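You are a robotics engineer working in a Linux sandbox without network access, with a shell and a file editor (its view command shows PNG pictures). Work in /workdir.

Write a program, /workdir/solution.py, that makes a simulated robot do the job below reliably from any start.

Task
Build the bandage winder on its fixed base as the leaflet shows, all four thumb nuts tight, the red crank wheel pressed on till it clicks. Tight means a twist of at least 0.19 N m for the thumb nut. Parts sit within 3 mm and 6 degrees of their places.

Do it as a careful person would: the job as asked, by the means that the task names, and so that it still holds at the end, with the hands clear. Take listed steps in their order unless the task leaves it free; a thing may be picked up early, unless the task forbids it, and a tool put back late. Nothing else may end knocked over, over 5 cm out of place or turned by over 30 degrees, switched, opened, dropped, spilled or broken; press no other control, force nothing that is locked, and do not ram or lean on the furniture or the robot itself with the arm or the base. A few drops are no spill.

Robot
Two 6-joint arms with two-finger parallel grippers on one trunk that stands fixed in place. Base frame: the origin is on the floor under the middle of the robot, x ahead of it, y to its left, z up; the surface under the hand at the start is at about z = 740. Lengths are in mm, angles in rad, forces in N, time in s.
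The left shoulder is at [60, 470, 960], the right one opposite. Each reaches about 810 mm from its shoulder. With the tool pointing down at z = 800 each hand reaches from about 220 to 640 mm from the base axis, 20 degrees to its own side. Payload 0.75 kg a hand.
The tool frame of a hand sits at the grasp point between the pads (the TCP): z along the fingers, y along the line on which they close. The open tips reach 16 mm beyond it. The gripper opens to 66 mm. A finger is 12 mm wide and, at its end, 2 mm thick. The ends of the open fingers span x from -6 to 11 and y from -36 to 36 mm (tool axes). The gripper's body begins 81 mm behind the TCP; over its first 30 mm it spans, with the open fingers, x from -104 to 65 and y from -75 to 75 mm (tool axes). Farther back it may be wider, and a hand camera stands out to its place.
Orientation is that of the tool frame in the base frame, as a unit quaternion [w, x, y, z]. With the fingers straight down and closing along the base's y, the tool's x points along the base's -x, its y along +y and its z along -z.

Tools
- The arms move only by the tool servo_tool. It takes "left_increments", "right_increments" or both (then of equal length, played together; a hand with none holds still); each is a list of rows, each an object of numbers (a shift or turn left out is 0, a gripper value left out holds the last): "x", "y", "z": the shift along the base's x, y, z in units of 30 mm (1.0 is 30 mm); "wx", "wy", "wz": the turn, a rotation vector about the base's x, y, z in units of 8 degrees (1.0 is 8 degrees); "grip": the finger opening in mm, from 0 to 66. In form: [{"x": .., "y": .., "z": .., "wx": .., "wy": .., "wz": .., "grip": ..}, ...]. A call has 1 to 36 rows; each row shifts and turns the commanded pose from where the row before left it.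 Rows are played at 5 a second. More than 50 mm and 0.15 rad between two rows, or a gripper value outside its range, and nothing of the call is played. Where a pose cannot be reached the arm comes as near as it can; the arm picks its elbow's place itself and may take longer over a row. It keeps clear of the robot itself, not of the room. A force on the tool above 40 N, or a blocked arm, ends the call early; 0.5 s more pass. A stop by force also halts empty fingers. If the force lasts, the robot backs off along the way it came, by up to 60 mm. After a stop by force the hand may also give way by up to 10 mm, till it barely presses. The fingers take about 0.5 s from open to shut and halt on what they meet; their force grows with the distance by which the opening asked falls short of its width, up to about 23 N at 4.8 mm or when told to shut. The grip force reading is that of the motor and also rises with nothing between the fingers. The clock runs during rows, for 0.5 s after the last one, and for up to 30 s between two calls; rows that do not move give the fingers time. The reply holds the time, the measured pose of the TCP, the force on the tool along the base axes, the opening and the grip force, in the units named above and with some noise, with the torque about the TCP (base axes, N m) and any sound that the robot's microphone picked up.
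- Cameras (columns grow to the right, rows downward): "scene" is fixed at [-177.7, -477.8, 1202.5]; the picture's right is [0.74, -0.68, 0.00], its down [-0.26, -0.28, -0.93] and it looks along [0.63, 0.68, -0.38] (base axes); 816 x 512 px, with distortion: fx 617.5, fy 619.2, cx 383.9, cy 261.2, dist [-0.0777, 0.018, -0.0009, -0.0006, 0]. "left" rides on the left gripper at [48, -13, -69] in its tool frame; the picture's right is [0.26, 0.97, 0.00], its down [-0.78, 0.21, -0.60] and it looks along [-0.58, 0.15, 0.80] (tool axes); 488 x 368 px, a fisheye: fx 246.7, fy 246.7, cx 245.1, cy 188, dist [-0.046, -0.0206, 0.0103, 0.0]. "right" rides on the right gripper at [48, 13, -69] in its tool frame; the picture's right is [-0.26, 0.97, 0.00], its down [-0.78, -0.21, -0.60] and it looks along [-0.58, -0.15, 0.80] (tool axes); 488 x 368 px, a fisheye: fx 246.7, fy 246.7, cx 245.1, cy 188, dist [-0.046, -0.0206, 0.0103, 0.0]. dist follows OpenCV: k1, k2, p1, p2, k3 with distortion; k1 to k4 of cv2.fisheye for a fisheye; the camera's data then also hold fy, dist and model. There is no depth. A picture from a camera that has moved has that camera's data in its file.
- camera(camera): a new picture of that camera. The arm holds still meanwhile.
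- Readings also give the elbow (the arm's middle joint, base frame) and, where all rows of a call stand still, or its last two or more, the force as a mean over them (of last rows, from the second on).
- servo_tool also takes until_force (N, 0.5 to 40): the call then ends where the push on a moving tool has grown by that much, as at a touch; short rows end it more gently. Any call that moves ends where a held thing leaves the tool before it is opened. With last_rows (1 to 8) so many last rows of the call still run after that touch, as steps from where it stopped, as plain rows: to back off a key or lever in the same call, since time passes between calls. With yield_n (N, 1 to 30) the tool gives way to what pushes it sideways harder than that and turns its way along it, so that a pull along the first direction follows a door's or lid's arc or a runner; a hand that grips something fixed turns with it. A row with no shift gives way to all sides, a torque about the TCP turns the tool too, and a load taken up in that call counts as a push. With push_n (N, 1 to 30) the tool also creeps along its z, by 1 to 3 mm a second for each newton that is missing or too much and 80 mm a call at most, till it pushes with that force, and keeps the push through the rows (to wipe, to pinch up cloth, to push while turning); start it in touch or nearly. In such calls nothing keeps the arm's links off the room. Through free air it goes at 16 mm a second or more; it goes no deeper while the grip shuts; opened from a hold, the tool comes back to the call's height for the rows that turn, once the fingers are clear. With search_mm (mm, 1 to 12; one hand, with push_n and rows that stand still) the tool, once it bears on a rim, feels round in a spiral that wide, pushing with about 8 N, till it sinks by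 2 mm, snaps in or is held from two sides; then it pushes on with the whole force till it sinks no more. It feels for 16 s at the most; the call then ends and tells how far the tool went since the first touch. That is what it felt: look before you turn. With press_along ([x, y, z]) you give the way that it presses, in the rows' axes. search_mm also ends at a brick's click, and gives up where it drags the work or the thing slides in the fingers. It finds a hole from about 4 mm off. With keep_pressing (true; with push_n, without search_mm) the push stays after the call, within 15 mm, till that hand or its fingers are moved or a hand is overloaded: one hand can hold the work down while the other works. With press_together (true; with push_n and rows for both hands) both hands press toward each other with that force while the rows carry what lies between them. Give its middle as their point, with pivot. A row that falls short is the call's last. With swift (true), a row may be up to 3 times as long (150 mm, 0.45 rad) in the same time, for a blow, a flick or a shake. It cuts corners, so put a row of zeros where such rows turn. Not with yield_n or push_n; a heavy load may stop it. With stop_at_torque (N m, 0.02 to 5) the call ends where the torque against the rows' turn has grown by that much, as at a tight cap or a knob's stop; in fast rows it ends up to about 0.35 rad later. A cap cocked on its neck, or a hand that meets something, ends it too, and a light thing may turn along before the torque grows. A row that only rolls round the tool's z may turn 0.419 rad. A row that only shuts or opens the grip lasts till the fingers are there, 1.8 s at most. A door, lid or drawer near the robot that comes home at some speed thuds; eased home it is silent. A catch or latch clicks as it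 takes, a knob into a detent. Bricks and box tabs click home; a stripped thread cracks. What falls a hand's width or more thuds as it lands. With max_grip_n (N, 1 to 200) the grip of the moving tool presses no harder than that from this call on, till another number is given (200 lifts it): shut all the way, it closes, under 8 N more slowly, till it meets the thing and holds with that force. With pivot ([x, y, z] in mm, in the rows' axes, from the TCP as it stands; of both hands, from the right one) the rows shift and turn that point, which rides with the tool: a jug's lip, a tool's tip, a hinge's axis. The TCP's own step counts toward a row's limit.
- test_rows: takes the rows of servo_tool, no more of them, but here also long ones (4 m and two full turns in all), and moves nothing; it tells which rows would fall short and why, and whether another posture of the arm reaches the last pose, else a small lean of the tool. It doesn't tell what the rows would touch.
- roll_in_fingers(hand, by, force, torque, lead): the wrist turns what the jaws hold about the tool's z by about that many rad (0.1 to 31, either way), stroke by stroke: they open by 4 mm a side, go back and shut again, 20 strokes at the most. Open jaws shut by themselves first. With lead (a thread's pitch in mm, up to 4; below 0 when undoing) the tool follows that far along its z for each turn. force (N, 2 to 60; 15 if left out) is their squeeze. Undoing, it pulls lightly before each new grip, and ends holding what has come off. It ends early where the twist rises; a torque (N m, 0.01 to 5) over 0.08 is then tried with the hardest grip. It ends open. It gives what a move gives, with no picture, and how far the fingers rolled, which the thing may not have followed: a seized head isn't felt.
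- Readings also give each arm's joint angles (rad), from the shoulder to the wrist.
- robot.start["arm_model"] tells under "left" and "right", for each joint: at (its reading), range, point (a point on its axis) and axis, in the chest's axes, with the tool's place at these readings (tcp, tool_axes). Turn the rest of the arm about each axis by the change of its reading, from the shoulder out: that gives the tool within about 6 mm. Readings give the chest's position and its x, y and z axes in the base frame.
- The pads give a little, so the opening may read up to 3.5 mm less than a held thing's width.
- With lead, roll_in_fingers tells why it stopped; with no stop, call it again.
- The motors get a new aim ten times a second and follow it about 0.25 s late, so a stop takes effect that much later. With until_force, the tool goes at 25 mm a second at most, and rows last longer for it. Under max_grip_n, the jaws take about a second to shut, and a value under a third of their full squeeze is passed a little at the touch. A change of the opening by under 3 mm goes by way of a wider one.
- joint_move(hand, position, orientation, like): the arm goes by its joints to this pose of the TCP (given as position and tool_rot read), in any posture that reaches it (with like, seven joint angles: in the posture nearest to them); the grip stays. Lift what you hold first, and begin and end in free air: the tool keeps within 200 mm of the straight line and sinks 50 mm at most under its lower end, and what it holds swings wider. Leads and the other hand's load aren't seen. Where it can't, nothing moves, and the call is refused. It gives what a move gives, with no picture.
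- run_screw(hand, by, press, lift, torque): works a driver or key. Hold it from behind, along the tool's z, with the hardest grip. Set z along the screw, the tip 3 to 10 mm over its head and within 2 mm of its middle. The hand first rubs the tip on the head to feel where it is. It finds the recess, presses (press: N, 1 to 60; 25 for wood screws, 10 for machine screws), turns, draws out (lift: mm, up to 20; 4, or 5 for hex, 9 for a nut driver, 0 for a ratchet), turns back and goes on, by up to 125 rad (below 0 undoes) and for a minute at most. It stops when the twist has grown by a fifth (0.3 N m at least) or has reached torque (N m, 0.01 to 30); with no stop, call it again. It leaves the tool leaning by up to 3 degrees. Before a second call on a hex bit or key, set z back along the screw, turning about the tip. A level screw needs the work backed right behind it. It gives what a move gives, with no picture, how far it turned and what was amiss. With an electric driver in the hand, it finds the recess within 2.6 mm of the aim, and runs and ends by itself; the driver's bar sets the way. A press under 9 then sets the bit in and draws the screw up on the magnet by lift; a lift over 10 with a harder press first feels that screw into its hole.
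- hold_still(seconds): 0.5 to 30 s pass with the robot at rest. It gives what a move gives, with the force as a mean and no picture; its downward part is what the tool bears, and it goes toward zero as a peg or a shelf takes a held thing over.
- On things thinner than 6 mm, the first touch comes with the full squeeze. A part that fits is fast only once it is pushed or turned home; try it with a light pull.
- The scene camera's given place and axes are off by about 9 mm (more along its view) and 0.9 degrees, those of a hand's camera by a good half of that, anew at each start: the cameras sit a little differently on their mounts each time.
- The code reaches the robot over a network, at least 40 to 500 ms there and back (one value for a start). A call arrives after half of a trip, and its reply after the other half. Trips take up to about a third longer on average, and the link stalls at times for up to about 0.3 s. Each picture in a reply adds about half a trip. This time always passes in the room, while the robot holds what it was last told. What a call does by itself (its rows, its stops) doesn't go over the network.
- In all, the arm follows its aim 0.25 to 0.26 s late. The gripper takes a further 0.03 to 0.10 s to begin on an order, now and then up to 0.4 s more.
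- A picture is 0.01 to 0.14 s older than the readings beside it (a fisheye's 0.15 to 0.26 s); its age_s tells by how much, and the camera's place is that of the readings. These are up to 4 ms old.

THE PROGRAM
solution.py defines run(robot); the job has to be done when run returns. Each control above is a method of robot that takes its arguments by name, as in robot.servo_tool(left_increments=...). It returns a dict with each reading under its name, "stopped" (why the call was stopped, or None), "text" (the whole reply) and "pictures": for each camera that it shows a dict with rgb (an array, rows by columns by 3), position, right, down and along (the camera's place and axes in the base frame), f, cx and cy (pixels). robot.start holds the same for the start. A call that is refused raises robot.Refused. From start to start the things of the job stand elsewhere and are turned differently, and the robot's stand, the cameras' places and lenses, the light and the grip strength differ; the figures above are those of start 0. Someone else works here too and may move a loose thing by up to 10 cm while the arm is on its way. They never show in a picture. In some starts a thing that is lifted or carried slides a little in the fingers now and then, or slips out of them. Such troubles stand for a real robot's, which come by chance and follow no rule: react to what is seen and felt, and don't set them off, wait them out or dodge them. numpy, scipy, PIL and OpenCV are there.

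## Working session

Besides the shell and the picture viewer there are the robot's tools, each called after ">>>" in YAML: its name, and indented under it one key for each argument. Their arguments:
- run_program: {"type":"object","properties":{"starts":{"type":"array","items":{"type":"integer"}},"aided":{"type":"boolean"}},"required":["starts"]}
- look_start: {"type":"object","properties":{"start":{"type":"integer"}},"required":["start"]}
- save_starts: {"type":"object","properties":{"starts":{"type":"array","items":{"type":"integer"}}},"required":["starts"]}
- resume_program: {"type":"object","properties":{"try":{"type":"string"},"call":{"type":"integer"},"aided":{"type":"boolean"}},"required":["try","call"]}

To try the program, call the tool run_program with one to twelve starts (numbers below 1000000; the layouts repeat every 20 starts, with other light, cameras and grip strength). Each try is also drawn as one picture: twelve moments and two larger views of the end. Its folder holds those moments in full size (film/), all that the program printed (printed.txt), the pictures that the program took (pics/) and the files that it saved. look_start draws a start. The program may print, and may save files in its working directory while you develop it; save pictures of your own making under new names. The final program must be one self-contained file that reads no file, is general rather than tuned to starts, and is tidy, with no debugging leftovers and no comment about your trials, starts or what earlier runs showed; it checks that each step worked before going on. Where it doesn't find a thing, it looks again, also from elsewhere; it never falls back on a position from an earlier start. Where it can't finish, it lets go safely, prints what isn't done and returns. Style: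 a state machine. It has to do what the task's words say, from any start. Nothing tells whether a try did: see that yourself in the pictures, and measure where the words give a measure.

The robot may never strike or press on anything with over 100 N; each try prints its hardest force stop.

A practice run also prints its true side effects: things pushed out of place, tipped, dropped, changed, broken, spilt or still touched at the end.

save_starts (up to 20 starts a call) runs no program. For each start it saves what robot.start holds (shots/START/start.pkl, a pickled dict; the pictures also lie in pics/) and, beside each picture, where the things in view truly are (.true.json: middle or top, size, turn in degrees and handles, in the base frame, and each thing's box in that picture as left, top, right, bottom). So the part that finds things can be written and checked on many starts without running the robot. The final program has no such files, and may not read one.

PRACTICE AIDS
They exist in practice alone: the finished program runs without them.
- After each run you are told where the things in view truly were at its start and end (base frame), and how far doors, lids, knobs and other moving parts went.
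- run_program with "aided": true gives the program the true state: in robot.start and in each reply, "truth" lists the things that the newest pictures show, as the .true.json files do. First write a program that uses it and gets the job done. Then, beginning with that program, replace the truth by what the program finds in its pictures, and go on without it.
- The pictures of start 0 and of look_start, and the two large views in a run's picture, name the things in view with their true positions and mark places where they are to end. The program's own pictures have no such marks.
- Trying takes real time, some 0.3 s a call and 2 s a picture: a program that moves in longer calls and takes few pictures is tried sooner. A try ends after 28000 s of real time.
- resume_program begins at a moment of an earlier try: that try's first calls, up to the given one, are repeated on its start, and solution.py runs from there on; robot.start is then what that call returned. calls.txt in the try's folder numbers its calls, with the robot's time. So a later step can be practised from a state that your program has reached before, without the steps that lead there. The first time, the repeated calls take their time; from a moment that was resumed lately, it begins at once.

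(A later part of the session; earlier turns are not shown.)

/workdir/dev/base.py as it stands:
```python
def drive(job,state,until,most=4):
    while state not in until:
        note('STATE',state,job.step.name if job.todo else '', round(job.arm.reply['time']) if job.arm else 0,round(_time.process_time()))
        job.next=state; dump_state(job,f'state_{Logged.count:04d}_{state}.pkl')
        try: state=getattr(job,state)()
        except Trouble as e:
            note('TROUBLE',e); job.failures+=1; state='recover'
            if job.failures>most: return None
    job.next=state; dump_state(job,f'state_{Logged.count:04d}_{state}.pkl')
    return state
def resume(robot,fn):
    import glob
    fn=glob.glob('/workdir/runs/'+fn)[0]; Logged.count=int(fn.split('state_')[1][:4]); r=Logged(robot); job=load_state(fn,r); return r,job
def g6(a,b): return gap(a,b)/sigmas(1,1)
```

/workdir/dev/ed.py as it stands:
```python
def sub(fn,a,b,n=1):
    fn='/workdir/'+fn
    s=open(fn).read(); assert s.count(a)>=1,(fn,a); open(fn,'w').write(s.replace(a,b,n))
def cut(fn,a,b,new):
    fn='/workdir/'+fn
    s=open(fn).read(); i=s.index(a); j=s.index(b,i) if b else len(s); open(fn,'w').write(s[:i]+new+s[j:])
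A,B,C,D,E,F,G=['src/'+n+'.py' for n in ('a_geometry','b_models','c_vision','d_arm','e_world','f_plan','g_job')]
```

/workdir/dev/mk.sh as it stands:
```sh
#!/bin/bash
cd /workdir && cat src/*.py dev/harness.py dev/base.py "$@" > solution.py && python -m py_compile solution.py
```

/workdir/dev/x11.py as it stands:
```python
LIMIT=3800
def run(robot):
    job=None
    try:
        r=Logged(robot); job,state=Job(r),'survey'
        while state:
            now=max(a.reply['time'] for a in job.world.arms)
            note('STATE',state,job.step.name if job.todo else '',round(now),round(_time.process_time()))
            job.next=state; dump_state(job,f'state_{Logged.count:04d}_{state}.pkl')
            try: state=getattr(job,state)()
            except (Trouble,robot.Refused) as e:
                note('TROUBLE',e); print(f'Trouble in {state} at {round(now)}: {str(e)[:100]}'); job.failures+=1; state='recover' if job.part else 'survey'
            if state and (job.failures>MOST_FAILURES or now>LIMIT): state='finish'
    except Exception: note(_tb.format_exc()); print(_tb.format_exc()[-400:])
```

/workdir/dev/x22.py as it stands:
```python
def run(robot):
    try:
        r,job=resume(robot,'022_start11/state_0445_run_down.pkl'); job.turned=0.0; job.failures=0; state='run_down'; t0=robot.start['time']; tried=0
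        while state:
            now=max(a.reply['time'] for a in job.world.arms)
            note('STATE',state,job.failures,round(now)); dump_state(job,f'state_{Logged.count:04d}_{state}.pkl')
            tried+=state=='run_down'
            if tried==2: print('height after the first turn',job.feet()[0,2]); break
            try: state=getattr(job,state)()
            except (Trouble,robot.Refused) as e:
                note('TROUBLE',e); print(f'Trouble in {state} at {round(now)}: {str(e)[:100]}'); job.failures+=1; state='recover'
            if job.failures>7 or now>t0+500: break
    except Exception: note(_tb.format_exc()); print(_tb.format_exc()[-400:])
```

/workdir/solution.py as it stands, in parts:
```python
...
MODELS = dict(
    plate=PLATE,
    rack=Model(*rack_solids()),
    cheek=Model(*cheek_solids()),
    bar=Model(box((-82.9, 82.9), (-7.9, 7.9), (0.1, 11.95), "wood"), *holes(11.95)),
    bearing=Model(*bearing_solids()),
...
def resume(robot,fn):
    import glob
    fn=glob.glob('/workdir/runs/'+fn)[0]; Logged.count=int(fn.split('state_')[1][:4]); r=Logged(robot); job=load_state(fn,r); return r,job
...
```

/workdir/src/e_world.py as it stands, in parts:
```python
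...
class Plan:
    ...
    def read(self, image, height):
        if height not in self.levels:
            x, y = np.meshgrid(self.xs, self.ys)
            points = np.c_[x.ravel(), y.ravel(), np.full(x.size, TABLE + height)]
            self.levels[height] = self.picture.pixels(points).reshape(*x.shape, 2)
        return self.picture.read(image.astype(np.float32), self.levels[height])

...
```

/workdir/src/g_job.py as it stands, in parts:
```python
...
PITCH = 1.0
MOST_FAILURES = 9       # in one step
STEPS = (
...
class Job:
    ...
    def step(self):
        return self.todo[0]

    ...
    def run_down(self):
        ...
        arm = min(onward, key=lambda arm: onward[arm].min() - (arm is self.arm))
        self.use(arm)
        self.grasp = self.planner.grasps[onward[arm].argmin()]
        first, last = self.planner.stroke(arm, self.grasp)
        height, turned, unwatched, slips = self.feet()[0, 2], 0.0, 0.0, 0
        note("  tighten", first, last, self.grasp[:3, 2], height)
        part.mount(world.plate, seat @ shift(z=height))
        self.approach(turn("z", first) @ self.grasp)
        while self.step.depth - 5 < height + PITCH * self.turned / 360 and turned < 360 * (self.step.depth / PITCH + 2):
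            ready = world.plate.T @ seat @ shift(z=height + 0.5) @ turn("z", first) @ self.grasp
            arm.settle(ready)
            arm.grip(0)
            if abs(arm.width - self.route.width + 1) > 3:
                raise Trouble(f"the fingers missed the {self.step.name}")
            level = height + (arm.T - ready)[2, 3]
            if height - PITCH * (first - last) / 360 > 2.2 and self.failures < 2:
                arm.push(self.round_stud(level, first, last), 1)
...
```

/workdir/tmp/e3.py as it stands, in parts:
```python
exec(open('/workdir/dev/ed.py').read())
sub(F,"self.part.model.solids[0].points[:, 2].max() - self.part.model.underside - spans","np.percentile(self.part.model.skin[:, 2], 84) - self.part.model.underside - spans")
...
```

```bash
cd /workdir && cat src/f_plan.py
```

```text
# ---------------------------------------------------------------------------------------------
# Choosing an arm, a grasp and, where one grasp will not do, a place to put a part down in between
# ---------------------------------------------------------------------------------------------
TILTS = (0, 10, 20, 27, 34, 40, 45, 49, -10, -20, -28, -35, -41, -46)
ALL_TURNS = turn("z", range(0, 360, 10))
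ROLLS = turn("y", [0, -12, 12, -24, 24])
ONCE = turn("z", [0])
# A grip: the width between the fingers; the spots that they take, each with what speaks against seating
# the part so; and the hand's yaws.
Grip = namedtuple("Grip", "width spots yaws")
# How a part is handled: its grips, of which only the first brings it on; the turns that leave it the same
# on the table and in its seat, or for a fallen part those that set it up; and the points that go into the seat.
Handling = namedtuple("Handling", "grips lying seated feet", defaults=[None])
ALONG, ACROSS = (0, 180), (90, 270)
HOLES, JOURNALS, MIDDLE = [(a * STUD_PLACE, 0, 0) for a in BOTH], [(0, a * STUD_PLACE, 0) for a in BOTH], [(0, 0, 0)]
BAR_SPOTS = [(0, 0)] + [(a * x, cost) for x, cost in ((20, 0.3), (42, 2), (66, 9)) for a in BOTH]
FLAT_CHEEK = Grip(55.8, [(x, 0, 9.5, 0) for x in (-64, -36, 15, 64)], ALONG)
HANDLING = {
    "cheek": Handling([Grip(15.8, [(-12, 0, 44, 0), (15, 0, 44, 0.3), (-36, 0, 44, 1.5), (-64, 0, 44, 9), (64, 0, 44, 9)], ALONG)],
                      ONCE, ONCE, HOLES),
    "roller": Handling([Grip(13.8, [(0, 0, 1, 0), (0, -20, 1, 0.3), (0, 20, 1, 0.3)], ACROSS)],
                       ROLLS, np.vstack([half @ ROLLS for half in HALF_TURNS]), JOURNALS),
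    "bearing": Handling([Grip(22.8, [(0, 0, 10, 0), (-7, 0, 13, 0.8), (7, 0, 13, 0.8)], ALONG),
                         Grip(31.8, [(0, a * 10, 11, 0) for a in BOTH], ACROSS)], ONCE, HALF_TURNS, [(a * 11, 0, 0) for a in BOTH]),
    "spindle": Handling([Grip(14.6, [(0, -5, 1, 0), (0, -25, 1, 0.3), (0, 15, 1, 0.3)], ACROSS)], ROLLS, ROLLS, JOURNALS),
    "bar": Handling([Grip(15.8, [(x, 0, 9.5, cost) for x, cost in BAR_SPOTS], ALONG)], ONCE, HALF_TURNS, HOLES),
    "nut": Handling([Grip(24.6, [(0, 0, 11, 0)], (0,))], ALL_TURNS, ALL_TURNS, MIDDLE),
    "wheel": Handling([Grip(51.8, [(0, 0, 11, 0)], (0,))], ALL_TURNS, ALL_TURNS, MIDDLE),
    "cheek on its right": Handling([Grip(34.3, [(65.75, -20, 9.5, 0)], ACROSS), FLAT_CHEEK], ONCE, turn("x", [-90])),
    "cheek on its left": Handling([Grip(34.3, [(65.75, 20, 9.5, 0)], ACROSS), FLAT_CHEEK], ONCE, turn("x", [90])),
    "bar on its side": Handling([Grip(11.85, [(x, 0, 13, cost) for x, cost in BAR_SPOTS], ALONG)], ONCE, turn("x", [-48, 48])),
    "bearing on its side": Handling([Grip(31.8, [(0, -1, 18, 0)], ACROSS)], ONCE, turn("x", [-90])),
    "bearing on its end": Handling([Grip(22.8, [(1, 0, 19, 0)], ALONG)], ONCE, turn("y", [-90])),
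    "bearing upside down": Handling([Grip(22.8, [(0, 0, 10, 0)], ALONG)], HALF_TURNS, turn("y", [-90])),
    "nut on its side": Handling([Grip(24.6, [(0, -3, 15, 0)], ACROSS)], ONCE, turn("x", [-90])),
    "nut upside down": Handling([Grip(24.6, [(0, 0, 11, 0)], ACROSS)], ALL_TURNS, turn("x", [-90]), MIDDLE),
    "wheel on its rim": Handling([Grip(51.8, [(1.5, 0, 26, 0)], ALONG)], ONCE, turn("y", [-90])),
    "wheel upside down": Handling([Grip(51.8, [(0, 0, 22.4, 0)], ALONG)], ONCE, turn("y", [90]))}
PICK_GAP, RELEASE_GAP = 14.0, 8.0       # by so much the fingers open wider than the part
# goal is the hand's pose to take a part with, and span the opening at which the fingers meet it; grasp is
# that pose in the part's axes, and width the opening, once they have lined it up; direct tells whether
# the part goes straight to its seat or, if it has fallen, is set up.
Route = namedtuple("Route", "cost arm goal span grasp width direct skewed")


@functools.cache
def grasps(lie):
    """Poses of the hand in the axes of a part, its widths there, and what speaks against taking it and seating it so."""
    found = []
    for spare, grip in enumerate(HANDLING[lie].grips):
        for (*spot, cost), yaw, tilt in itertools.product(grip.spots, grip.yaws, TILTS):
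            found.append((flat(*spot, yaw) @ turn("y", -tilt) @ DOWN @ shift(*-PAD), grip.width,
                          (tilt / 40) ** 2 + 0.1 * cost + 2 * spare, np.inf if spare else (tilt / 40) ** 2 + cost))
    return [np.array(column) for column in zip(*found)]


def longest_run(flags):
    """The longest run of true flags in each row, which is taken as a ring."""
    run = longest = np.zeros(len(flags))
    for column in np.tile(flags, 2).T:
        run = (run + 1) * column
        longest = np.maximum(longest, run)
    return np.minimum(longest, flags.shape[1])


def backed(T, distance):
    """Poses of the hand, drawn back halfway between straight up and its own axis."""
    way = (0, 0, 1) - T[..., :3, 2]
    T = T.copy()
    T[..., :3, 3] += distance * way / np.linalg.norm(way, axis=-1, keepdims=True)
    return T


def skew(T, lean, yaw):
    """Poses of the hand, leaned toward a finger and turned about the upright, both about the pads."""
    about = spin("z", np.arctan2(-T[..., 0, 1], T[..., 1, 1]))
    about[..., :3, 3] = T[..., :3, :3] @ PAD + T[..., :3, 3]
    return about @ turn("z", yaw) @ turn("x", lean) @ inv(about) @ T


class Room:
    """The heights of all that stands on the table, but for one part."""

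    MARGINS = (2, 4, 6, 9, 14, 24)

    def __init__(self, world, without):
        tops = np.zeros_like(world.strangers)
        for part in world.known():
            own = np.zeros_like(tops)
            for solid in sorted(part.model.solids, key=lambda solid: apply(part.T, solid.points)[:, 2].max()):
                points = apply(part.T, solid.points)
                fill(own, (points[:, :2] - (AREA_X[0], AREA_Y[0])) / CELL, points[:, 2].max() - TABLE)
            if part.state == "loose":
                world.strangers[cv2.dilate(own, disc(6)) > 0] = 0
            if part is not without:
                tops = np.maximum(tops, own)
        self.tops, self.strangers = (np.dstack([cv2.dilate(heights, disc(int(margin / CELL) - 1)) for margin in self.MARGINS])
                                     for heights in (tops, world.strangers))

    def clearance(self, points, maps):
        """By how much points clear the things in maps, up to the widest margin."""
        (rows, columns), heights = cells(points), points[..., 2] - TABLE
        widest, clearance = maps[rows, columns, -1], np.full(heights.shape, float(self.MARGINS[-1]))
        near = (widest > 0) & (heights - widest < self.MARGINS[-1])
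        tops = maps[rows[near], columns[near]]
        clearance[near] = np.minimum(self.MARGINS, np.where(tops > 0, heights[near, None] - tops, np.inf)).max(axis=1)
        return clearance

    def crowding(self, poses, points):
        """What speaks against a hand at each of the poses."""
        points, body = apply(poses, points), points[:, 2] < -20
        parts, strangers = self.clearance(points, self.tops), self.clearance(points, self.strangers).min(axis=1)
        parts[:, body] = np.minimum(parts[:, body], points[:, body, 2] - TABLE) - 3
        parts = parts.min(axis=1)
        return np.where(parts > 0.5, 3 / np.maximum(parts, 0.5), np.inf) + 6 * ramp(strangers, 24, 0) ** 2


class Planner:
    """Plans for the part that a step of the job takes."""

    DETOUR = 2.5

    def __init__(self, world, part, step):
        self.world, self.part, self.room = world, part, Room(world, part)
        self.seat, self.depth = world.plate.T @ step.seat, step.depth
        self.handling = HANDLING[part.lie]
        self.grasps, self.widths, self.oddness, unfitness = grasps(part.lie)
        self.width = self.widths[0]
        if part.lie in FALLS:
            steep = (self.handling.seated @ self.grasps[:, None])[..., 2, 2].min(axis=1) < -np.cos(50 * DEG)
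            self.onward = dict.fromkeys(world.arms, np.where(steep, unfitness, np.inf))
        else:
            self.onward = {arm: self.seating(arm, self.grasps).min(axis=1) + unfitness for arm in world.arms}

    def costs(self, arm, poses, opening, way=(0, 0, 30), crowded=True):
        """What speaks against hand poses at which a part is gripped or let go; way is where the part comes from."""
        flats = poses.reshape(-1, 4, 4)
        costs = arm.strain(flats) + 5 * flats[:, 2, 1] ** 2
        chosen = np.flatnonzero(np.isfinite(costs))
        flats, points = flats[chosen], arm.points(opening)
        costs[chosen] += 0.3 * np.maximum(arm.strain(shift(*way) @ flats), arm.strain(backed(flats, 50)))
        if crowded and len(chosen):
            costs[chosen] += np.maximum(*[self.room.crowding(backed(flats, back), points) for back in (0, 30)])
        return costs.reshape(poses.shape[:-2])

    def taking(self, T, grasps):
        """Hand poses (grasps x turns) that take the part from T."""
        return (T @ self.handling.lying)[..., None, :, :, :] @ grasps[:, None]

    def seating(self, arm, grasps):
        """What speaks against the hand poses (grasps x turns) that put the part into its seat."""
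        poses = self.seat @ self.handling.seated @ grasps[:, None]
        costs = self.costs(arm, poses, self.width + RELEASE_GAP, self.seat[:3, 2] * (self.depth + 10))
        if self.part.kind == "nut":
            costs = costs + 16 / np.maximum(longest_run(costs < 6), 0.5)[:, None]
        return costs

    def stroke(self, arm, grasp):
        """The first and last yaw of the longest clockwise turn that this grasp can give a nut on its stud."""
        yaws = np.arange(360, -360, -5)
        free = self.costs(arm, self.seat @ turn("z", yaws) @ grasp, self.width + PICK_GAP) < 6
        runs = [list(run) for is_free, run in itertools.groupby(range(len(yaws)), free.__getitem__) if is_free]
        if not runs:
            raise Trouble("the hand cannot turn the nut")
        return yaws[max(runs, key=len)][[0, -1]]

    def routes(self, lean=0, yaw=0):
        """A leaning hand has one finger higher than the other, which may pass over a low part."""
        skewed = bool(lean or yaw)
        poses = skew(self.taking(self.part.T, self.grasps), lean, yaw)
        spans = (self.widths + 14 * abs(np.sin(yaw * DEG))) / np.cos(yaw * DEG)
        bites = np.percentile(self.part.model.skin[:, 2], 84) - self.part.model.underside - spans * abs(np.sin(lean * DEG))
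        detours = (self.DETOUR + min(costs.min() for costs in self.onward.values()) + self.oddness + (lean / 20) ** 2 + (yaw / 30) ** 2
                   + np.where(spans < OPEN - 8, 10 * ramp(bites, 6, 0) ** 2, np.inf))
        for arm in self.world.arms:
            costs = self.costs(arm, poses, min(spans[0] + PICK_GAP, OPEN))
            for k, (turned, cost) in enumerate(zip(costs.argmin(axis=1), costs.min(axis=1))):
                taken = arm, poses[k, turned], spans[k], self.grasps[k], self.widths[k]
                if not skewed:
                    yield Route(cost + self.onward[arm][k], *taken, True, skewed)
                if self.part.kind not in RACK_AXIS:
                    yield Route(cost + detours[k], *taken, False, skewed)

    def route(self, skewed):
        """The best route with a hand that is square to the part, or with one that is skewed."""
        yaws = (0, -15, 15, -30, 30, -45, 45, -58, 58) if len(self.handling.lying) == 1 else (0,)
        skews = itertools.product((0, -8, 8, -15, 15, -21, 21, -28, 28), yaws) if skewed else [(0, 0)]
        routes = sorted((route for angles in skews for route in self.routes(*angles)), key=lambda route: route.cost)
        for route in routes[:8]:
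            if not np.isfinite(route.cost) or route.direct or np.isfinite(self.stopover(route.arm, route.grasp)[0]):
                return route
        return next(route for route in routes if route.direct)

    def stopover(self, arm, grasp, setting_up=False):
        """A free place on the table that this grasp reaches and a better one takes the part on from.

        Tells its cost, the place, and the turn that the part is given there.
        """
        model, world = self.part.model, self.world
        turns = np.array([laid(model, T) for T in self.handling.seated]) if setting_up else self.handling.lying
        places = np.array([flat(x, y, TABLE - model.underside, yaw) for x in range(290, 600, 30) for y in range(-280, 420, 30)
                           for yaw in (range(0, 360, 30) if len(turns) < len(ALL_TURNS) else [0])])
        outline = apply(places, model.skin[::3]) * (1, 1, 0) + (0, 0, TABLE)
        room = np.minimum(self.room.clearance(outline, self.room.tops), self.room.clearance(outline, self.room.strangers)).min(axis=1)
        ahead = outline[..., 0] - world.plate.T[0, 3]
        free = (room >= 9) & np.all((ahead > BENCH_FRONT + 20) & (ahead < LEAFLET - 20) & (outline[..., 0] > 255), axis=1)
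        places, tightness = places[free], 1.5 * ramp(room[free], 24, 9) + 5 * world.behind_plate(places[free])
        useful = [(other, np.argsort(costs)[:6]) for other, costs in self.onward.items()]

        def totals(places, crowded):
            opening = self.width + PICK_GAP
            here = self.costs(arm, places[:, None] @ turns @ grasp, opening, crowded=crowded)
            if setting_up:
                return here + np.minimum(arm.strain(places @ shift(z=50) @ DOWN), arm.strain(places @ shift(z=50) @ DOWN @ HALF_TURNS[1]))[:, None]
            on = [(self.costs(other, self.taking(places[:, None], self.grasps[best]), opening, crowded=crowded).min(axis=2)
                   + self.onward[other][best]).min(axis=1) for other, best in useful]
            return here + np.min(on, axis=0)[:, None]

        likely = np.argsort(totals(places, False).min(axis=1) + tightness + np.arange(len(places)) * 0.013 % 0.1)[:30]
        costs = totals(places[likely], True) + tightness[likely, None]
        place, turned = np.unravel_index(costs.argmin(), costs.shape)
        return costs[place, turned], places[likely[place]], turns[turned]


def vantage(arms, point, yaw):
    """An arm and a pose of its hand that has a point in view, if it can be from about that side."""
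    yaws, tilts = (grid.ravel() for grid in np.meshgrid(np.arange(0, 360, 15), (-30, -15, 0, 15, 30)))
    poses = shift(*point) @ turn("z", yaws) @ turn("y", -tilts) @ DOWN @ shift(20, 0, -190)
    costs = np.array([arm.strain(poses) - np.cos((yaws - yaw) * DEG) + (tilts / 30) ** 2 for arm in arms])
    side, best = np.unravel_index(costs.argmin(), costs.shape)
    return arms[side], poses[best]


def best_route(planners):
    """The best route for any of several like parts, and its planner.  A skewed hand is the last resort."""
    for skewed in (False, True):
        route, planner = min(((planner.route(skewed), planner) for planner in planners), key=lambda plan: plan[0].cost)
        if route.cost < 5 + Planner.DETOUR + min(costs.min() for costs in planner.onward.values()):
            break
    return route, planner
```

```bash
cd /workdir && python - <<'E'
exec(open('/workdir/dev/ed.py').read())
sub(G,'while self.step.depth - 5 < height','while self.step.depth - 6.5 < height')
sub(G,'MOST_FAILURES = 9 ','MOST_FAILURES = 10')
E
grep -n "MOST_FAILURES" src/g_job.py; cp -r src bak/src_022b; dev/mk.sh dev/x11.py; (time X=x11 OMP_NUM_THREADS=1 timeout 500 python tmp/mock.py 1) 2>&1 | tail -30
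```

```text
21:MOST_FAILURES = 10      # in one step
505:        if state and job.failures > MOST_FAILURES:
None 5 time 1503.4000000001372 calls 516 looks [208]
no nut was found
choose

real	2m23.758s
user	2m5.128s
sys	0m18.058s
```

```bash
cd /workdir && dev/mk.sh dev/x22.py && ls runs/022_start11 | head -20
```

```text
calls.txt
film
film.png
log.pkl
notes.txt
pics
pre
printed.txt
solution.py
state_0000_survey.pkl
state_0022_choose.pkl
state_0022_pick.pkl
state_0030_stop_over.pkl
state_0037_choose.pkl
state_0038_pick.pkl
state_0047_carry.pkl
state_0049_insert.pkl
state_0056_pass_shoulder.pkl
state_0058_push_home.pkl
state_0063_release.pkl
```

>>> resume_program:
  try: "022_start11"
  call: 445
  aided: true

```text
start 11: the program ran to its end; ended at 1039 s after 0 calls; force stops 0; side effects: none; picture: runs/023_start11/film.png
truly, at the start (base frame, mm): winder cheek middle [570.0, -16.0, 768.0], turned 83.0 degrees; brass bearing middle [287.0, 217.0, 750.0], turned -172.0 degrees; clamp bar middle [526.0, -171.0, 746.0], turned 72.0 degrees; winder cheek middle [445.0, -92.0, 768.0], turned -90.0 degrees; brass bearing middle [312.0, 96.0, 750.0], turned -11.0 degrees; clamp bar middle [354.0, -260.0, 746.0], turned 97.0 degrees; guide roller middle [467.0, 322.0, 760.0], turned 20.0 degrees; guide roller middle [505.0, 336.0, 760.0], turned 20.0 degrees; guide roller middle [542.0, 350.0, 760.0], turned 20.0 degrees; winder spindle middle [583.0, 354.0, 761.0], turned 20.0 degrees; thumb nut middle [324.0, 39.0, 748.0], turned -39.0 degrees; thumb nut middle [384.0, -180.0, 748.0], turned 23.0 degrees; thumb nut middle [544.0, -258.0, 748.0], turned -48.0 degrees; thumb nut middle [330.0, -103.0, 748.0], turned 25.0 degrees;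 crank wheel middle [529.0, 498.0, 762.0], turned 97.0 degrees; notched rest middle [524.0, 343.0, 751.0], turned -70.0 degrees
truly, at the end (base frame, mm): winder cheek middle [491.0, 50.0, 786.0], turned -90.0 degrees; brass bearing middle [283.0, 213.0, 750.0], turned -163.0 degrees; clamp bar middle [357.0, -42.0, 746.0], turned -120.0 degrees; winder cheek middle [499.0, 147.0, 766.0], turned 75.0 degrees; brass bearing middle [330.0, 93.0, 750.0], turned -5.0 degrees; clamp bar middle [354.0, -260.0, 746.0], turned 97.0 degrees; guide roller middle [470.0, 319.0, 760.0], turned -160.0 degrees; guide roller middle [506.0, 338.0, 760.0], turned 20.0 degrees; guide roller middle [542.0, 350.0, 760.0], turned 20.0 degrees; winder spindle middle [584.0, 355.0, 761.0], turned -160.0 degrees; thumb nut middle [324.0, 39.0, 748.0], turned -39.0 degrees; thumb nut middle [384.0, -180.0, 748.0], turned 23.0 degrees; thumb nut middle [544.0, -258.0, 748.0], turned -48.0 degrees; thumb nut middle [330.0, -103.0, 748.0], turned 25.0 degrees; crank wheel middle [529.0, 498.0, 762.0], turned 97.0 degrees; bandage winder leaflet middle [805.0, 185.0, 873.0], turned -91.0 degrees
~~~~~~~~~~~~~~~~~~~~~~~~~~~~~~~~~~~~~~~~~~~~~~~~~~~~~~~~~~~~~~~~~~~~~~~~~~~^^
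  File "solution.py", line 2178, in persistent_load
    def persistent_load(s, k): return robot if k[0] == 'robot' else globals()[k[1]] if k[0] == 'class' else _models()[k]
                                                                                                            ~~~~~~~~~^^^
KeyError: ('M', 'nut fake')
```

```bash
cd /workdir && grep -n "nut fake" -r dev/*.py runs/022_start11/solution.py | head; sed -n '/^def run(robot)/,$p' runs/022_start11/solution.py | tail -90; cat dev/harness.py | head -80
```

```text
dev/x21.py:9:    FALLS['nut fake']=np.eye(4); MODELS['nut fake']=MODELS['nut']; HANDLING['nut fake']=Handling([Grip(24.6,[(0,0,11,0)],ACROSS)],turn('z',range(0,360,30)),turn('x',[90]))
dev/x21.py:11:    part.lie='nut fake'
dev/x21.py:15:        job.stop_over(); lie={'nut fake':'nut on its side','nut on its side':'nut'}[part.lie] if job.route.direct else part.lie; P=got[-1][1]; part.lay(flat(*apply(P,part.model.middle)[:2],TABLE,np.arctan2(P[1,0],P[0,0])/DEG),on_table(4,8),lie); f=w.look(job.arm,False); note('FLIP',lie,f.match(part),job.route.direct)
dev/x21.py:16:    World.identify,HANDLING['nut on its side']=keep; del FALLS['nut fake']; grasps.cache_clear(); job.failures=0
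runs/022_start11/solution.py:2179:    FALLS['nut fake']=np.eye(4); MODELS['nut fake']=MODELS['nut']; HANDLING['nut fake']=Handling([Grip(24.6,[(0,0,11,0)],ACROSS)],turn('z',range(0,360,30)),turn('x',[90]))
runs/022_start11/solution.py:2181:    part.lie='nut fake'
runs/022_start11/solution.py:2185:        job.stop_over(); lie={'nut fake':'nut on its side','nut on its side':'nut'}[part.lie] if job.route.direct else part.lie; P=got[-1][1]; part.lay(flat(*apply(P,part.model.middle)[:2],TABLE,np.arctan2(P[1,0],P[0,0])/DEG),on_table(4,8),lie); f=w.look(job.arm,False); note('FLIP',lie,f.match(part),job.route.direct)
runs/022_start11/solution.py:2186:    World.identify,HANDLING['nut on its side']=keep; del FALLS['nut fake']; grasps.cache_clear(); job.failures=0
import gzip as _gz, pickle as _pk, io as _io, time as _time, os as _os, traceback as _tb
np.set_printoptions(precision=2, suppress=True, linewidth=200)
_notes = open('notes.txt', 'w') if globals().get('_LIVE', True) else None
class Logged:
    count = 0
    def __init__(s, robot):
        s.r = robot; s.start = robot.start; s.Refused = robot.Refused; s.f = open('log.pkl', 'wb'); _pk.dump(('start', {'base': Logged.count}, robot.start), s.f)
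    def __getattr__(s, name):
        def call(**k):
            o = getattr(s.r, name)(**k); Logged.count += 1; _pk.dump((name, k, o), s.f); s.f.flush(); return o
        return call
def note(*a):
    t = ' '.join(str(round(float(x), 2)) if isinstance(x, (float, np.floating)) else str(x) for x in a)
    if _notes: _notes.write(f'[{Logged.count}] {t}\n'); _notes.flush()
    elif globals().get('VERBOSE'): print(t)
def _models(): return {**{('M', k): v for k, v in MODELS.items()}, **{('F', k): v for k, v in FINGERS.items()}, **{('G', k): v for k, v in GRIPPER.items()}}
def dump_state(obj, fn):
    ids = {id(v): k for k, v in _models().items()}
    class P(_pk.Pickler):
        def persistent_id(s, o):
            if isinstance(o, Logged): return ('robot', 0)
            if isinstance(o, Model): return ids.get(id(o))
            if isinstance(o, type) and globals().get(o.__name__) is o and o.__module__ == Arm.__module__: return ('class', o.__name__)
        def reducer_override(s, o):
            if isinstance(o, dict) or isinstance(o, type) or type(o).__module__ != Arm.__module__ or not hasattr(o, '__dict__') or callable(o): return NotImplemented
            d = dict(o.__dict__)
            if 'reply' in d: d['reply'] = {k: v for k, v in d['reply'].items() if k != 'pictures'}
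            return (object.__new__, (type(o),), d)
    with _gz.open(fn, 'wb', 1) as f: P(f).dump(obj)
def load_state(fn, robot=None):
    class U(_pk.Unpickler):
        def persistent_load(s, k): return robot if k[0] == 'robot' else globals()[k[1]] if k[0] == 'class' else _models()[k]
    return U(_gz.open(fn, 'rb') if open(fn,'rb').read(2)==b'\x1f\x8b' else open(fn,'rb')).load()
if _notes:
    _os.makedirs('pre', exist_ok=True); _look = World.look
    def _spy(self, arm, *a, **k):
        dump_state(self, f'pre/{Logged.count + 1:04d}.pkl'); return _look(self, arm, *a, **k)
    World.look = _spy
def drive(job,state,until,most=4):
    while state not in until:
        note('STATE',state,job.step.name if job.todo else '', round(job.arm.reply['time']) if job.arm else 0,round(_time.process_time()))
        job.next=state; dump_state(job,f'state_{Logged.count:04d}_{state}.pkl')
        try: state=getattr(job,state)()
        except Trouble as e:
            note('TROUBLE',e); job.failures+=1; state='recover'
            if job.failures>most: return None
    job.next=state; dump_state(job,f'state_{Logged.count:04d}_{state}.pkl')
    return state
def resume(robot,fn):
    import glob
    fn=glob.glob('/workdir/runs/'+fn)[0]; Logged.count=int(fn.split('state_')[1][:4]); r=Logged(robot); job=load_state(fn,r); return r,job
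def g6(a,b): return gap(a,b)/sigmas(1,1)
LIMIT=2600
KEEP=[0,1,2,3,4,5,6,7,9,10]
DROPS={'roller 1':1,'roller 2':1,'roller 3':2,'spindle':3}
def fault(job,rng):
    arm=job.arm; z=rng.choice([0,40,90]); G=shift(rng.uniform(-10,10),rng.uniform(-8,8),z)@arm.T@turn('y',rng.uniform(-6,6))@turn('z',rng.uniform(-4,4))
    note('FAULT',job.part.kind,z); arm.move(G,15); arm.grip(arm.width+5); arm.grip(0); raise Trouble('dropped on purpose')
def flip(job):
    w=job.world; part=min(w.of('nut','loose'),key=lambda p:norm(p.T[:2,3]-(380,200))); keep=World.identify,HANDLING['nut on its side']; World.identify=lambda *a,**k:None
    FALLS['nut fake']=np.eye(4); MODELS['nut fake']=MODELS['nut']; HANDLING['nut fake']=Handling([Grip(24.6,[(0,0,11,0)],ACROSS)],turn('z',range(0,360,30)),turn('x',[90]))
    HANDLING['nut on its side']=Handling([Grip(24.6,[(0,3,15,0)],ACROSS)],ONCE,turn('x',[90])); grasps.cache_clear()
    part.lie='nut fake'
    while part.lie!='nut':
        job.set_out(*best_route([Planner(w,part,job.step)])); job.pick(); 
        so=job.planner.stopover; got=[]; job.planner.stopover=lambda *a:(got.append(so(*a)),got[-1])[1]
        job.stop_over(); lie={'nut fake':'nut on its side','nut on its side':'nut'}[part.lie] if job.route.direct else part.lie; P=got[-1][1]; part.lay(flat(*apply(P,part.model.middle)[:2],TABLE,np.arctan2(P[1,0],P[0,0])/DEG),on_table(4,8),lie); f=w.look(job.arm,False); note('FLIP',lie,f.match(part),job.route.direct)
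    World.identify,HANDLING['nut on its side']=keep; del FALLS['nut fake']; grasps.cache_clear(); job.failures=0
    job.route=job.planner=None
    return job.set_out(*best_route([Planner(w,part,job.step)]))
def run(robot):
    job=None; done={}; rng=np.random.default_rng(int(abs(robot.start['left_position'][0]*1000+robot.start['right_position'][1]*77)))
    try:
        r=Logged(robot); job,state=Job(r),'survey'; job.todo=[STEPS[k] for k in KEEP]
        while state:
            now=max(a.reply['time'] for a in job.world.arms)
            note('STATE',state,job.step.name if job.todo else '',round(now),round(_time.process_time()))
            job.next=state; dump_state(job,f'state_{Logged.count:04d}_{state}.pkl')
            try:
                was=state
                if state=='choose' and job.todo and job.step.kind=='nut' and 'flip' not in done: done['flip']=1; state=flip(job); continue
                state=getattr(job,state)()
                if was=='pick' and job.part.kind==job.step.kind and done.get(job.step.name,0)<DROPS.get(job.step.name,0): done[job.step.name]=done.get(job.step.name,0)+1; job.failures=0; fault(job,rng)
                if was=='run_down': state='finish'
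            except (Trouble,robot.Refused) as e:
                note('TROUBLE',e); print(f'Trouble in {was} at {round(now)}: {str(e)[:60]}') if 'purpose' not in str(e) else 0; job.failures+=1; state='recover' if job.part else 'survey'
            if state and state!='finish' and job.failures>4 and job.todo and job.step.kind!='cheek' and not job.arm.load:
                print('GIVE UP',job.step.name); job.todo.pop(0); job.failures=0; job.place=None; state='choose'
            if state and (job.failures>MOST_FAILURES or now>LIMIT): state='finish'
    except Exception: note(_tb.format_exc()); print(_tb.format_exc()[-400:])


# ======================= development harness =======================
import gzip as _gz, pickle as _pk, io as _io, time as _time, os as _os, traceback as _tb
np.set_printoptions(precision=2, suppress=True, linewidth=200)
_notes = open('notes.txt', 'w') if globals().get('_LIVE', True) else None
class Logged:
    count = 0
    def __init__(s, robot):
        s.r = robot; s.start = robot.start; s.Refused = robot.Refused; s.f = open('log.pkl', 'wb'); _pk.dump(('start', {'base': Logged.count}, robot.start), s.f)
    def __getattr__(s, name):
        def call(**k):
            o = getattr(s.r, name)(**k); Logged.count += 1; _pk.dump((name, k, o), s.f); s.f.flush(); return o
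        return call
def note(*a):
    t = ' '.join(str(round(float(x), 2)) if isinstance(x, (float, np.floating)) else str(x) for x in a)
    if _notes: _notes.write(f'[{Logged.count}] {t}\n'); _notes.flush()
    elif globals().get('VERBOSE'): print(t)
def _models(): return {**{('M', k): v for k, v in MODELS.items()}, **{('F', k): v for k, v in FINGERS.items()}, **{('G', k): v for k, v in GRIPPER.items()}}
def dump_state(obj, fn):
    ids = {id(v): k for k, v in _models().items()}
    class P(_pk.Pickler):
        def persistent_id(s, o):
            if isinstance(o, Logged): return ('robot', 0)
            if isinstance(o, Model): return ids.get(id(o))
            if isinstance(o, type) and globals().get(o.__name__) is o and o.__module__ == Arm.__module__: return ('class', o.__name__)
        def reducer_override(s, o):
            if isinstance(o, dict) or isinstance(o, type) or type(o).__module__ != Arm.__module__ or not hasattr(o, '__dict__') or callable(o): return NotImplemented
            d = dict(o.__dict__)
            if 'reply' in d: d['reply'] = {k: v for k, v in d['reply'].items() if k != 'pictures'}
            return (object.__new__, (type(o),), d)
    with _gz.open(fn, 'wb', 1) as f: P(f).dump(obj)
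def load_state(fn, robot=None):
    class U(_pk.Unpickler):
        def persistent_load(s, k): return robot if k[0] == 'robot' else globals()[k[1]] if k[0] == 'class' else _models()[k]
    return U(_gz.open(fn, 'rb') if open(fn,'rb').read(2)==b'\x1f\x8b' else open(fn,'rb')).load()
if _notes:
    _os.makedirs('pre', exist_ok=True); _look = World.look
    def _spy(self, arm, *a, **k):
        dump_state(self, f'pre/{Logged.count + 1:04d}.pkl'); return _look(self, arm, *a, **k)
    World.look = _spy
```

```bash
cd /workdir && cat runs/022_start11/printed.txt | tail -30; grep -n "STATE" runs/022_start11/notes.txt | sed -n 1,200p | tail -60; sed -n 435,450p runs/022_start11/calls.txt | cut -c1-200; cat src/b_models.py
```

```text
Trouble in pick at 304: the left arm stopped in row 8 (left hand): the held thing le
Trouble in run_down at 1042: the far right nut does not come tight
Trouble in run_down at 1790: the far right nut does not come tight
Trouble in run_down at 2538: the far right nut does not come tight
Not done: far right nut.
273:[235] STATE push_home roller 3 535 129
277:[237] STATE release roller 3 540 133
278:[239] STATE check roller 3 548 133
280:[240] STATE choose left bearing 548 135
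282:[240] STATE pick left bearing 548 135
288:[248] STATE carry left bearing 567 138
292:[250] STATE insert left bearing 573 141
299:[255] STATE push_home left bearing 585 145
303:[257] STATE release left bearing 588 146
304:[259] STATE check left bearing 593 146
307:[260] STATE choose right bearing 593 147
309:[260] STATE pick right bearing 593 148
315:[268] STATE carry right bearing 614 151
319:[270] STATE insert right bearing 621 153
329:[278] STATE push_home right bearing 643 159
333:[280] STATE release right bearing 647 160
334:[282] STATE check right bearing 653 161
336:[283] STATE choose spindle 653 163
338:[283] STATE pick spindle 653 164
346:[295] STATE recover spindle 685 165
349:[298] STATE choose spindle 689 170
351:[298] STATE pick spindle 689 171
360:[309] STATE recover spindle 714 173
363:[312] STATE choose spindle 718 178
365:[312] STATE pick spindle 718 178
374:[323] STATE recover spindle 742 180
377:[326] STATE choose spindle 745 185
379:[326] STATE pick spindle 745 186
386:[334] STATE carry spindle 765 188
390:[336] STATE insert spindle 770 192
399:[343] STATE push_home spindle 784 196
403:[345] STATE release spindle 788 197
404:[347] STATE check spindle 793 197
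406:[348] STATE choose right clamp bar 793 199
408:[349] STATE pick right clamp bar 801 200
414:[358] STATE stop_over right clamp bar 822 202
419:[366] STATE choose right clamp bar 843 205
421:[367] STATE pick right clamp bar 852 206
427:[376] STATE carry right clamp bar 874 207
431:[378] STATE insert right clamp bar 878 209
438:[383] STATE pass_shoulder right clamp bar 886 212
442:[385] STATE push_home right clamp bar 896 215
446:[387] STATE release right clamp bar 901 217
447:[389] STATE check right clamp bar 907 217
449:[390] STATE choose far right nut 907 218
471:[425] STATE pick far right nut 993 229
477:[433] STATE carry far right nut 1012 231
481:[436] STATE insert far right nut 1021 233
488:[441] STATE start_nut far right nut 1032 237
490:[442] STATE release far right nut 1038 237
491:[444] STATE check far right nut 1042 238
493:[445] STATE run_down far right nut 1042 240
926:[921] STATE recover far right nut 1787 275
927:[923] STATE check far right nut 1790 275
929:[924] STATE run_down far right nut 1790 277
1362:[1403] STATE recover far right nut 2535 310
1363:[1405] STATE check far right nut 2538 310
1365:[1406] STATE run_down far right nut 2538 311
1798:[1883] STATE recover far right nut 3282 347
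1799:[1885] STATE finish far right nut 3285 347
435 1021.1 s servo_tool
436 1021.3 s camera
437 1025.5 s servo_tool
438 1025.7 s camera
439 1029.1 s servo_tool
440 1031.5 s servo_tool
441 1031.6 s camera
442 1037.7 s servo_tool
443 1039.1 s servo_tool
444 1041.8 s servo_tool
445 1041.9 s camera
446 1050.8 s servo_tool
447 1050.9 s camera
448 1054.8 s servo_tool
449 1056.4 s servo_tool
450 1057.7 s servo_tool


# ---------------------------------------------------------------------------------------------
# The kit.  Origins lie in the middle of the underside; rollers and spindle have theirs on the axis.
# ---------------------------------------------------------------------------------------------
TABLE = 740.0
PLATE_HEIGHT = 18.0
BENCH_FRONT, LEAFLET, WALL = -255.0, 170.0, 577.0       # from the plate, which is fixed to the bench: x, x and y
STUD_PLACE, STUD_HEIGHT, STUD_SHOULDER = 70.0, 77.5, 64.5
CHEEK_HEIGHT, BAR_HEIGHT, NUT_HEIGHT = 56.0, 12.0, 16.0
ROLLER_SLOTS = ((-24.0, 24.0), (-48.0, 42.0), (0.0, 42.0))      # x and floor, in the leaflet's order
NOTCH_X, NOTCH_FLOOR = 37.0, 36.0
SPINDLE_HEIGHT, SPINDLE_TIP, SPINDLE_STOP = 49.0, -103.7, -88.0
WHEEL_THICKNESS = 19.0
RACK_NOTCHES, RACK_AXIS = (-60.0, -20.0, 20.0, 60.0), dict(roller=20.0, spindle=21.0)
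BOTH = (-1, 1)
PAD = np.array([3.8, 0.0, 10.0])        # in the tool's axes, the middle of the patch that the fingers touch with


def holes(top):
    return [rod("z", (top - 1, top + 0.1), 3.35, "hole", (a * STUD_PLACE, 0), 12) for a in BOTH]


def cheek_solids():
    ys, top = (-7.87, 7.87), CHEEK_HEIGHT - 0.1
    cuts = sorted([(x, 4.55, floor) for x, floor in ROLLER_SLOTS] + [(NOTCH_X, 11.6, NOTCH_FLOOR)])
    for x, half, floor in cuts:
        yield box((x - half, x + half), ys, (0.1, floor - 0.1), "blue")
    xs = [-82.9] + [x + a * half for x, half, _ in cuts for a in BOTH] + [82.9]
    for a, b in zip(xs[::2], xs[1::2]):
        bevelled = [(a + 1.5 * (a > xs[0]), top), (b - 1.5 * (b < xs[-1]), top)]
        yield Solid([(x, y, z) for x, z in [*itertools.product((a, b), (0.1, top - 1.1)), *bevelled] for y in ys], "blue")
    yield from holes(top)


def bearing_solids():
    yield box((-11, 11), (-11.4, 11.4), (0.1, 8), "brass")
    for a in BOTH:
        wall = (5.5, 0.1), (11, 0.1), (11, 19.2), (6.8, 19.2), (5.5, 17.2)
        yield Solid([(a * x, b * 11.4, z) for x, z in wall for b in BOTH], "brass")
        for b in BOTH:
            yield box((a * 10, a * 15.9), (b * 8.5, b * 11.4), (0.1, 19.2), "brass")


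def rack_solids():
    yield box((-17, 17), (-70, 70), (0, 3), "wood")
    for b in BOTH:
        ys = (b * 65.2, b * 74.8)
        yield box((-74.7, 74.7), ys, (0, 15.7), "wood")
        for x, a in itertools.product(RACK_NOTCHES, BOTH):
            yield box((x + a * 6, x + a * 11.8), ys, (15, 21.7), "wood")


def finger_solids(s):
    waist = [(15, s * 4.3, -30), (-16.7, s * 4.3, -30), (18.6, s * 20.8, -30), (-9, s * 20.8, -30)]
    root = [(26, s * 6, -38), (26, s * 40, -38), (31, s * 9, -55), (31, s * 42, -55), (-27, s * 7, -47),
            (24, s * 8, -81), (-34, s * 8, -81), (24, s * 42, -81), (-25, s * 42, -81)]
    tip = [(x, y, 16) for x in (9.3, -0.6) for y in (0, s * 1.7)]
    return Solid(tip + waist, "finger"), Solid(waist + root, "finger")


def gripper_solids(s):
    yield box((-25, 25), (-72, 72), (-95, -66), "finger")
    yield box((-27, 20), (-26, 26), (-128, -93), "finger")
    yield box((-28, 28), (-28, 28), (-215, -128), "finger")
    yield box((43, 65), (s * 6, s * 24), (-89, -67), "finger")
    yield box((20, 45), (s * 10, s * 20), (-86, -78), "finger")
    for corners in (((-95, -94), (-105, -116), (-60, -136), (-49, -112)), ((-25, -108), (-55, -116), (-55, -134), (-25, -130))):
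        yield Solid([(x, b * 22, z) for x, z in corners for b in BOTH], "finger")


PLATE = Model(box((-94.75, 94.75), (-99.75, 99.75), (0.5 - PLATE_HEIGHT, 0), "brown"),
              box((-89.2, -70.9), (-50.2, 50.2), (-1, 0.2), "label"),
              *[rod("z", (-1, 0.3), 3.85, "steel", (a * 45.4, b * 90.6), 12) for a in BOTH for b in BOTH],
              *[rod("z", (0, STUD_HEIGHT - 0.5), 2.9, "steel", (a * STUD_PLACE, b * STUD_PLACE), 12)
                for a in BOTH for b in BOTH])
FINGERS = {s: Model(*finger_solids(s)) for s in BOTH}
GRIPPER = {"left": Model(*gripper_solids(-1)), "right": Model(*gripper_solids(1))}
MODELS = dict(
    plate=PLATE,
    rack=Model(*rack_solids()),
    cheek=Model(*cheek_solids()),
    bar=Model(box((-82.9, 82.9), (-7.9, 7.9), (0.1, 11.95), "wood"), *holes(11.95)),
    bearing=Model(*bearing_solids()),
    nut=Model(rod("z", (0.1, 15.85), 12.3, "black", sides=20)),
    roller=Model(rod("y", (-60, 60), 6.9, "cream"), rod("y", (-76.9, 76.9), 3.85, "steel")),
    spindle=Model(rod("y", (-54.5, 54.5), 7.3, "steel"), rod("y", (-84.5, 83.6), 5, "steel"),
                  *[rod("y", (a * 54.5, a * 57.5), 8.8, "steel") for a in BOTH],
                  rod("y", (-84.5, SPINDLE_STOP), 6.85, "steel"), rod("y", (SPINDLE_STOP, SPINDLE_TIP), 3.8, "steel")),
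    wheel=Model(rod("z", (0.1, WHEEL_THICKNESS), 25.9, "red", sides=24),
                rod("z", (WHEEL_THICKNESS - 1, 44), 5.6, "black", (16.8, 0))))


def laid(model, T):
    """The turn T with the shift that lays the turned model on the level, the middle of its main colour over the origin."""
    body = apply(T, np.vstack([solid.points for solid in model.solids if solid.material == model.solids[0].material]))
    return shift(*-(body.min(axis=0) + body.max(axis=0))[:2] / 2, -apply(T, model.points)[:, 2].min()) @ T


def tipped(model, T):
    return Model(*[Solid(apply(laid(model, T), solid.points), MATERIALS[solid.material]) for solid in model.solids])


# How parts may lie after a fall.  The first word is the kind of part, and an upright one's lie is its kind.
FALLS = {"cheek on its right": turn("x", 90), "cheek on its left": turn("x", -90), "bar on its side": turn("x", 90),
         "bearing on its side": turn("x", 90), "bearing on its end": turn("y", 90), "bearing upside down": turn("y", 180),
         "nut on its side": turn("x", 90), "nut upside down": turn("x", 180),
         "wheel on its rim": turn("y", 90), "wheel upside down": turn("y", 214)}
HALFWAY = {"bearing upside down": "bearing on its end", "nut upside down": "nut on its side"}     # in being set up
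MODELS.update({lie: tipped(MODELS[lie.split()[0]], T) for lie, T in FALLS.items()})
```

```bash
cd /workdir && python - <<'E'
exec(open('/workdir/dev/ed.py').read())
sub('dev/x22.py',"        r,job=resume(","        MODELS['nut fake']=MODELS['nut']\n        r,job=resume(")
E
dev/mk.sh dev/x22.py && tail -16 solution.py
```

```text
    fn=glob.glob('/workdir/runs/'+fn)[0]; Logged.count=int(fn.split('state_')[1][:4]); r=Logged(robot); job=load_state(fn,r); return r,job
def g6(a,b): return gap(a,b)/sigmas(1,1)
def run(robot):
    try:
        MODELS['nut fake']=MODELS['nut']
        r,job=resume(robot,'022_start11/state_0445_run_down.pkl'); job.turned=0.0; job.failures=0; state='run_down'; t0=robot.start['time']; tried=0
        while state:
            now=max(a.reply['time'] for a in job.world.arms)
            note('STATE',state,job.failures,round(now)); dump_state(job,f'state_{Logged.count:04d}_{state}.pkl')
            tried+=state=='run_down'
            if tried==2: print('height after the first turn',job.feet()[0,2]); break
            try: state=getattr(job,state)()
            except (Trouble,robot.Refused) as e:
                note('TROUBLE',e); print(f'Trouble in {state} at {round(now)}: {str(e)[:100]}'); job.failures+=1; state='recover'
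            if job.failures>7 or now>t0+500: break
    except Exception: note(_tb.format_exc()); print(_tb.format_exc()[-400:])
```

>>> resume_program:
  try: "022_start11"
  call: 445
  aided: true

```text
start 11: the program ran to its end; ended at 1151 s after 42 calls; force stops 0; side effects: none; picture: runs/024_start11/film.png
truly, at the start (base frame, mm): winder cheek middle [570.0, -16.0, 768.0], turned 83.0 degrees; brass bearing middle [287.0, 217.0, 750.0], turned -172.0 degrees; clamp bar middle [526.0, -171.0, 746.0], turned 72.0 degrees; winder cheek middle [445.0, -92.0, 768.0], turned -90.0 degrees; brass bearing middle [312.0, 96.0, 750.0], turned -11.0 degrees; clamp bar middle [354.0, -260.0, 746.0], turned 97.0 degrees; guide roller middle [467.0, 322.0, 760.0], turned 20.0 degrees; guide roller middle [505.0, 336.0, 760.0], turned 20.0 degrees; guide roller middle [542.0, 350.0, 760.0], turned 20.0 degrees; winder spindle middle [583.0, 354.0, 761.0], turned 20.0 degrees; thumb nut middle [324.0, 39.0, 748.0], turned -39.0 degrees; thumb nut middle [384.0, -180.0, 748.0], turned 23.0 degrees; thumb nut middle [544.0, -258.0, 748.0], turned -48.0 degrees; thumb nut middle [330.0, -103.0, 748.0], turned 25.0 degrees; crank wheel middle [529.0, 498.0, 762.0], turned 97.0 degrees; notched rest middle [524.0, 343.0, 751.0], turned -70.0 degrees
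truly, at the end (base frame, mm): winder cheek middle [491.0, 50.0, 786.0], turned -90.0 degrees; brass bearing middle [283.0, 213.0, 750.0], turned -163.0 degrees; clamp bar middle [357.0, -42.0, 746.0], turned -120.0 degrees; winder cheek middle [499.0, 147.0, 766.0], turned 75.0 degrees; brass bearing middle [330.0, 93.0, 750.0], turned -5.0 degrees; clamp bar middle [354.0, -260.0, 746.0], turned 97.0 degrees; guide roller middle [470.0, 319.0, 760.0], turned -160.0 degrees; guide roller middle [506.0, 338.0, 760.0], turned 20.0 degrees; guide roller middle [542.0, 350.0, 760.0], turned 20.0 degrees; winder spindle middle [584.0, 355.0, 761.0], turned -160.0 degrees; thumb nut middle [560.0, 50.0, 840.0], turned -154.0 degrees; thumb nut middle [384.0, -180.0, 748.0], turned 23.0 degrees; thumb nut middle [544.0, -258.0, 748.0], turned -48.0 degrees; thumb nut middle [330.0, -103.0, 748.0], turned 25.0 degrees; crank wheel middle [529.0, 498.0, 762.0], turned 97.0 degrees; bandage winder leaflet middle [805.0, 185.0, 873.0], turned -91.0 degrees
Trouble in regrip at 1052: the fingers missed the far right nut
Trouble in check at 1066: the far right nut is not in its place
height after the first turn 6.545950778361771
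```

```bash
cd /workdir; cat runs/024_start11/notes.txt | cut -c1-220; sed -n 471,500p runs/022_start11/notes.txt | cut -c1-200
```

```text
[445] STATE run_down 0 1042
[445]   tighten 10 -90 [ 0.56  0.   -0.83] 1.05
[449] STATE regrip 0 1052
[454] TROUBLE the fingers missed the far right nut
[454] STATE recover 1 1062
[456] STATE check 1 1066
[457]   mounted 0.1 0.59 [0.02 0.05 9.06]
[459]   mounted 0.0 0.74 [0. 0. 0.]
[461]   mounted 0.06 0.73 [ 0.07 -0.    0.01]
[464]   mounted 0.03 0.53 [-0.01  0.04 -0.04]
[464] TROUBLE the far right nut is not in its place
[464] STATE recover 2 1091
[467] identify nut [('', 8, 0.77), (' on its side', 8, 0.7), (' upside down', 8, 0.77)] [318.  41. 740.] True
[467] STATE choose 2 1096
[467] route nut 2.65 left True False [315.22  40.33 761.42] [ 0.52  0.19 -0.83] 0.0 24.6
[467] STATE pick 2 1096
[469] identify nut [('', 26, 0.93), (' on its side', 11, 0.66), (' upside down', 26, 0.93)] [318.  41. 740.] True
[469]   seen loose nut [0.04 0.13 0.   0.   0.   1.62]
[471]   near 0.92 [-0.84  1.36  0.73 -0.06  0.17 -1.96]
[473]   at [ 0.95 -0.19 -0.34 -0.22 -0.18 -0.09]
[474]   width 23.6 19.7
[475] STATE carry 2 1127
[475]   seating 1.79
[477] load [0.94] [-0.07 -0.03 -0.04  0.11  0.08 -0.05]
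[477]   look 0.94 0.47 23.6 [-0.16  1.76 34.95]
[477] STATE insert 2 1132
[479] load [0.94] [-0.01  0.01  0.01  0.04 -0.02 -0.02]
[479]   look 0.94 0.52 23.6 [ 0.82  0.67 21.84]
[480]   hover [ 0.62 -1.04 16.08]
[481]   hover [-0.28 -0.08 11.34]
[482]   down [ 0.73 -0.22  6.52] [ 0.  -2.9 10.5]
[483] load [0.77] [ 0.22  0.05  0.05 -0.02  0.14  0.01]
[483]   look 0.79 0.56 23.2 [ 0.45 -0.05  6.32]
[483] STATE start_nut 2 1141
[483]   yaws 10.0 10 -90
[484] STATE release 2 1147
[486] STATE check 2 1150
[487]   mounted 0.71 0.86 [-0.2  -0.12  6.55]
[487] STATE run_down 2 1150
[425] STATE pick far right nut 993 229
[427] identify nut [('', 25, 0.93)] [380. 259. 740.] True
[427]   seen loose nut [ 0.12 -0.29  0.    0.    0.   -2.21]
[429]   near 0.92 [ 0.81 -0.54  0.73  0.18 -0.35 -0.1 ]
[431]   at [-0.59  0.62  0.22  0.01  0.22 -0.03]
[432]   width 22.9 19.9
[433] STATE carry far right nut 1012 231
[433]   seating 1.87
[436] load [0.9] [ 0.04 -0.02  0.03  0.12  0.26 -0.06]
[436]   look 0.91 0.79 22.8 [-0.04 -0.35 34.1 ]
[436] STATE insert far right nut 1021 233
[438] load [0.92] [-0.01  0.01 -0.    0.05  0.08 -0.02]
[438]   look 0.92 0.85 22.8 [ 0.94  0.91 20.24]
[439]   hover [ 0.46  0.11 15.54]
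[440]   down [-0.74  0.24  2.63] [ 3.4 -3.7  2.5]
[441] load [0.9] [ 0.03  0.    0.02  0.01 -0.04  0.01]
[441]   look 0.93 0.92 22.8 [-0.67  0.24  2.61]
[441] STATE start_nut far right nut 1032 237
[441]   yaws 10.0 10 -90
[442] STATE release far right nut 1038 237
[444] STATE check far right nut 1042 238
[445]   mounted 0.83 0.67 [ 0.13 -0.2   1.05]
[445] STATE run_down far right nut 1042 240
[445]   tighten 10 -90 [ 0.56  0.   -0.83] 1.05
[451]     step 11.11 22.6 [0.2  0.06 0.09]
[452]     step 22.22 22.6 [0.14 0.11 0.06]
[453]     step 33.33 22.6 [ 0.1   0.03 -0.02]
[454]     step 44.44 22.6 [0.21 0.18 0.04]
[455]     step 55.56 22.6 [ 0.06 -0.07  0.06]
[456]     step 66.67 22.6 [-0.01 -0.15  0.06]
```

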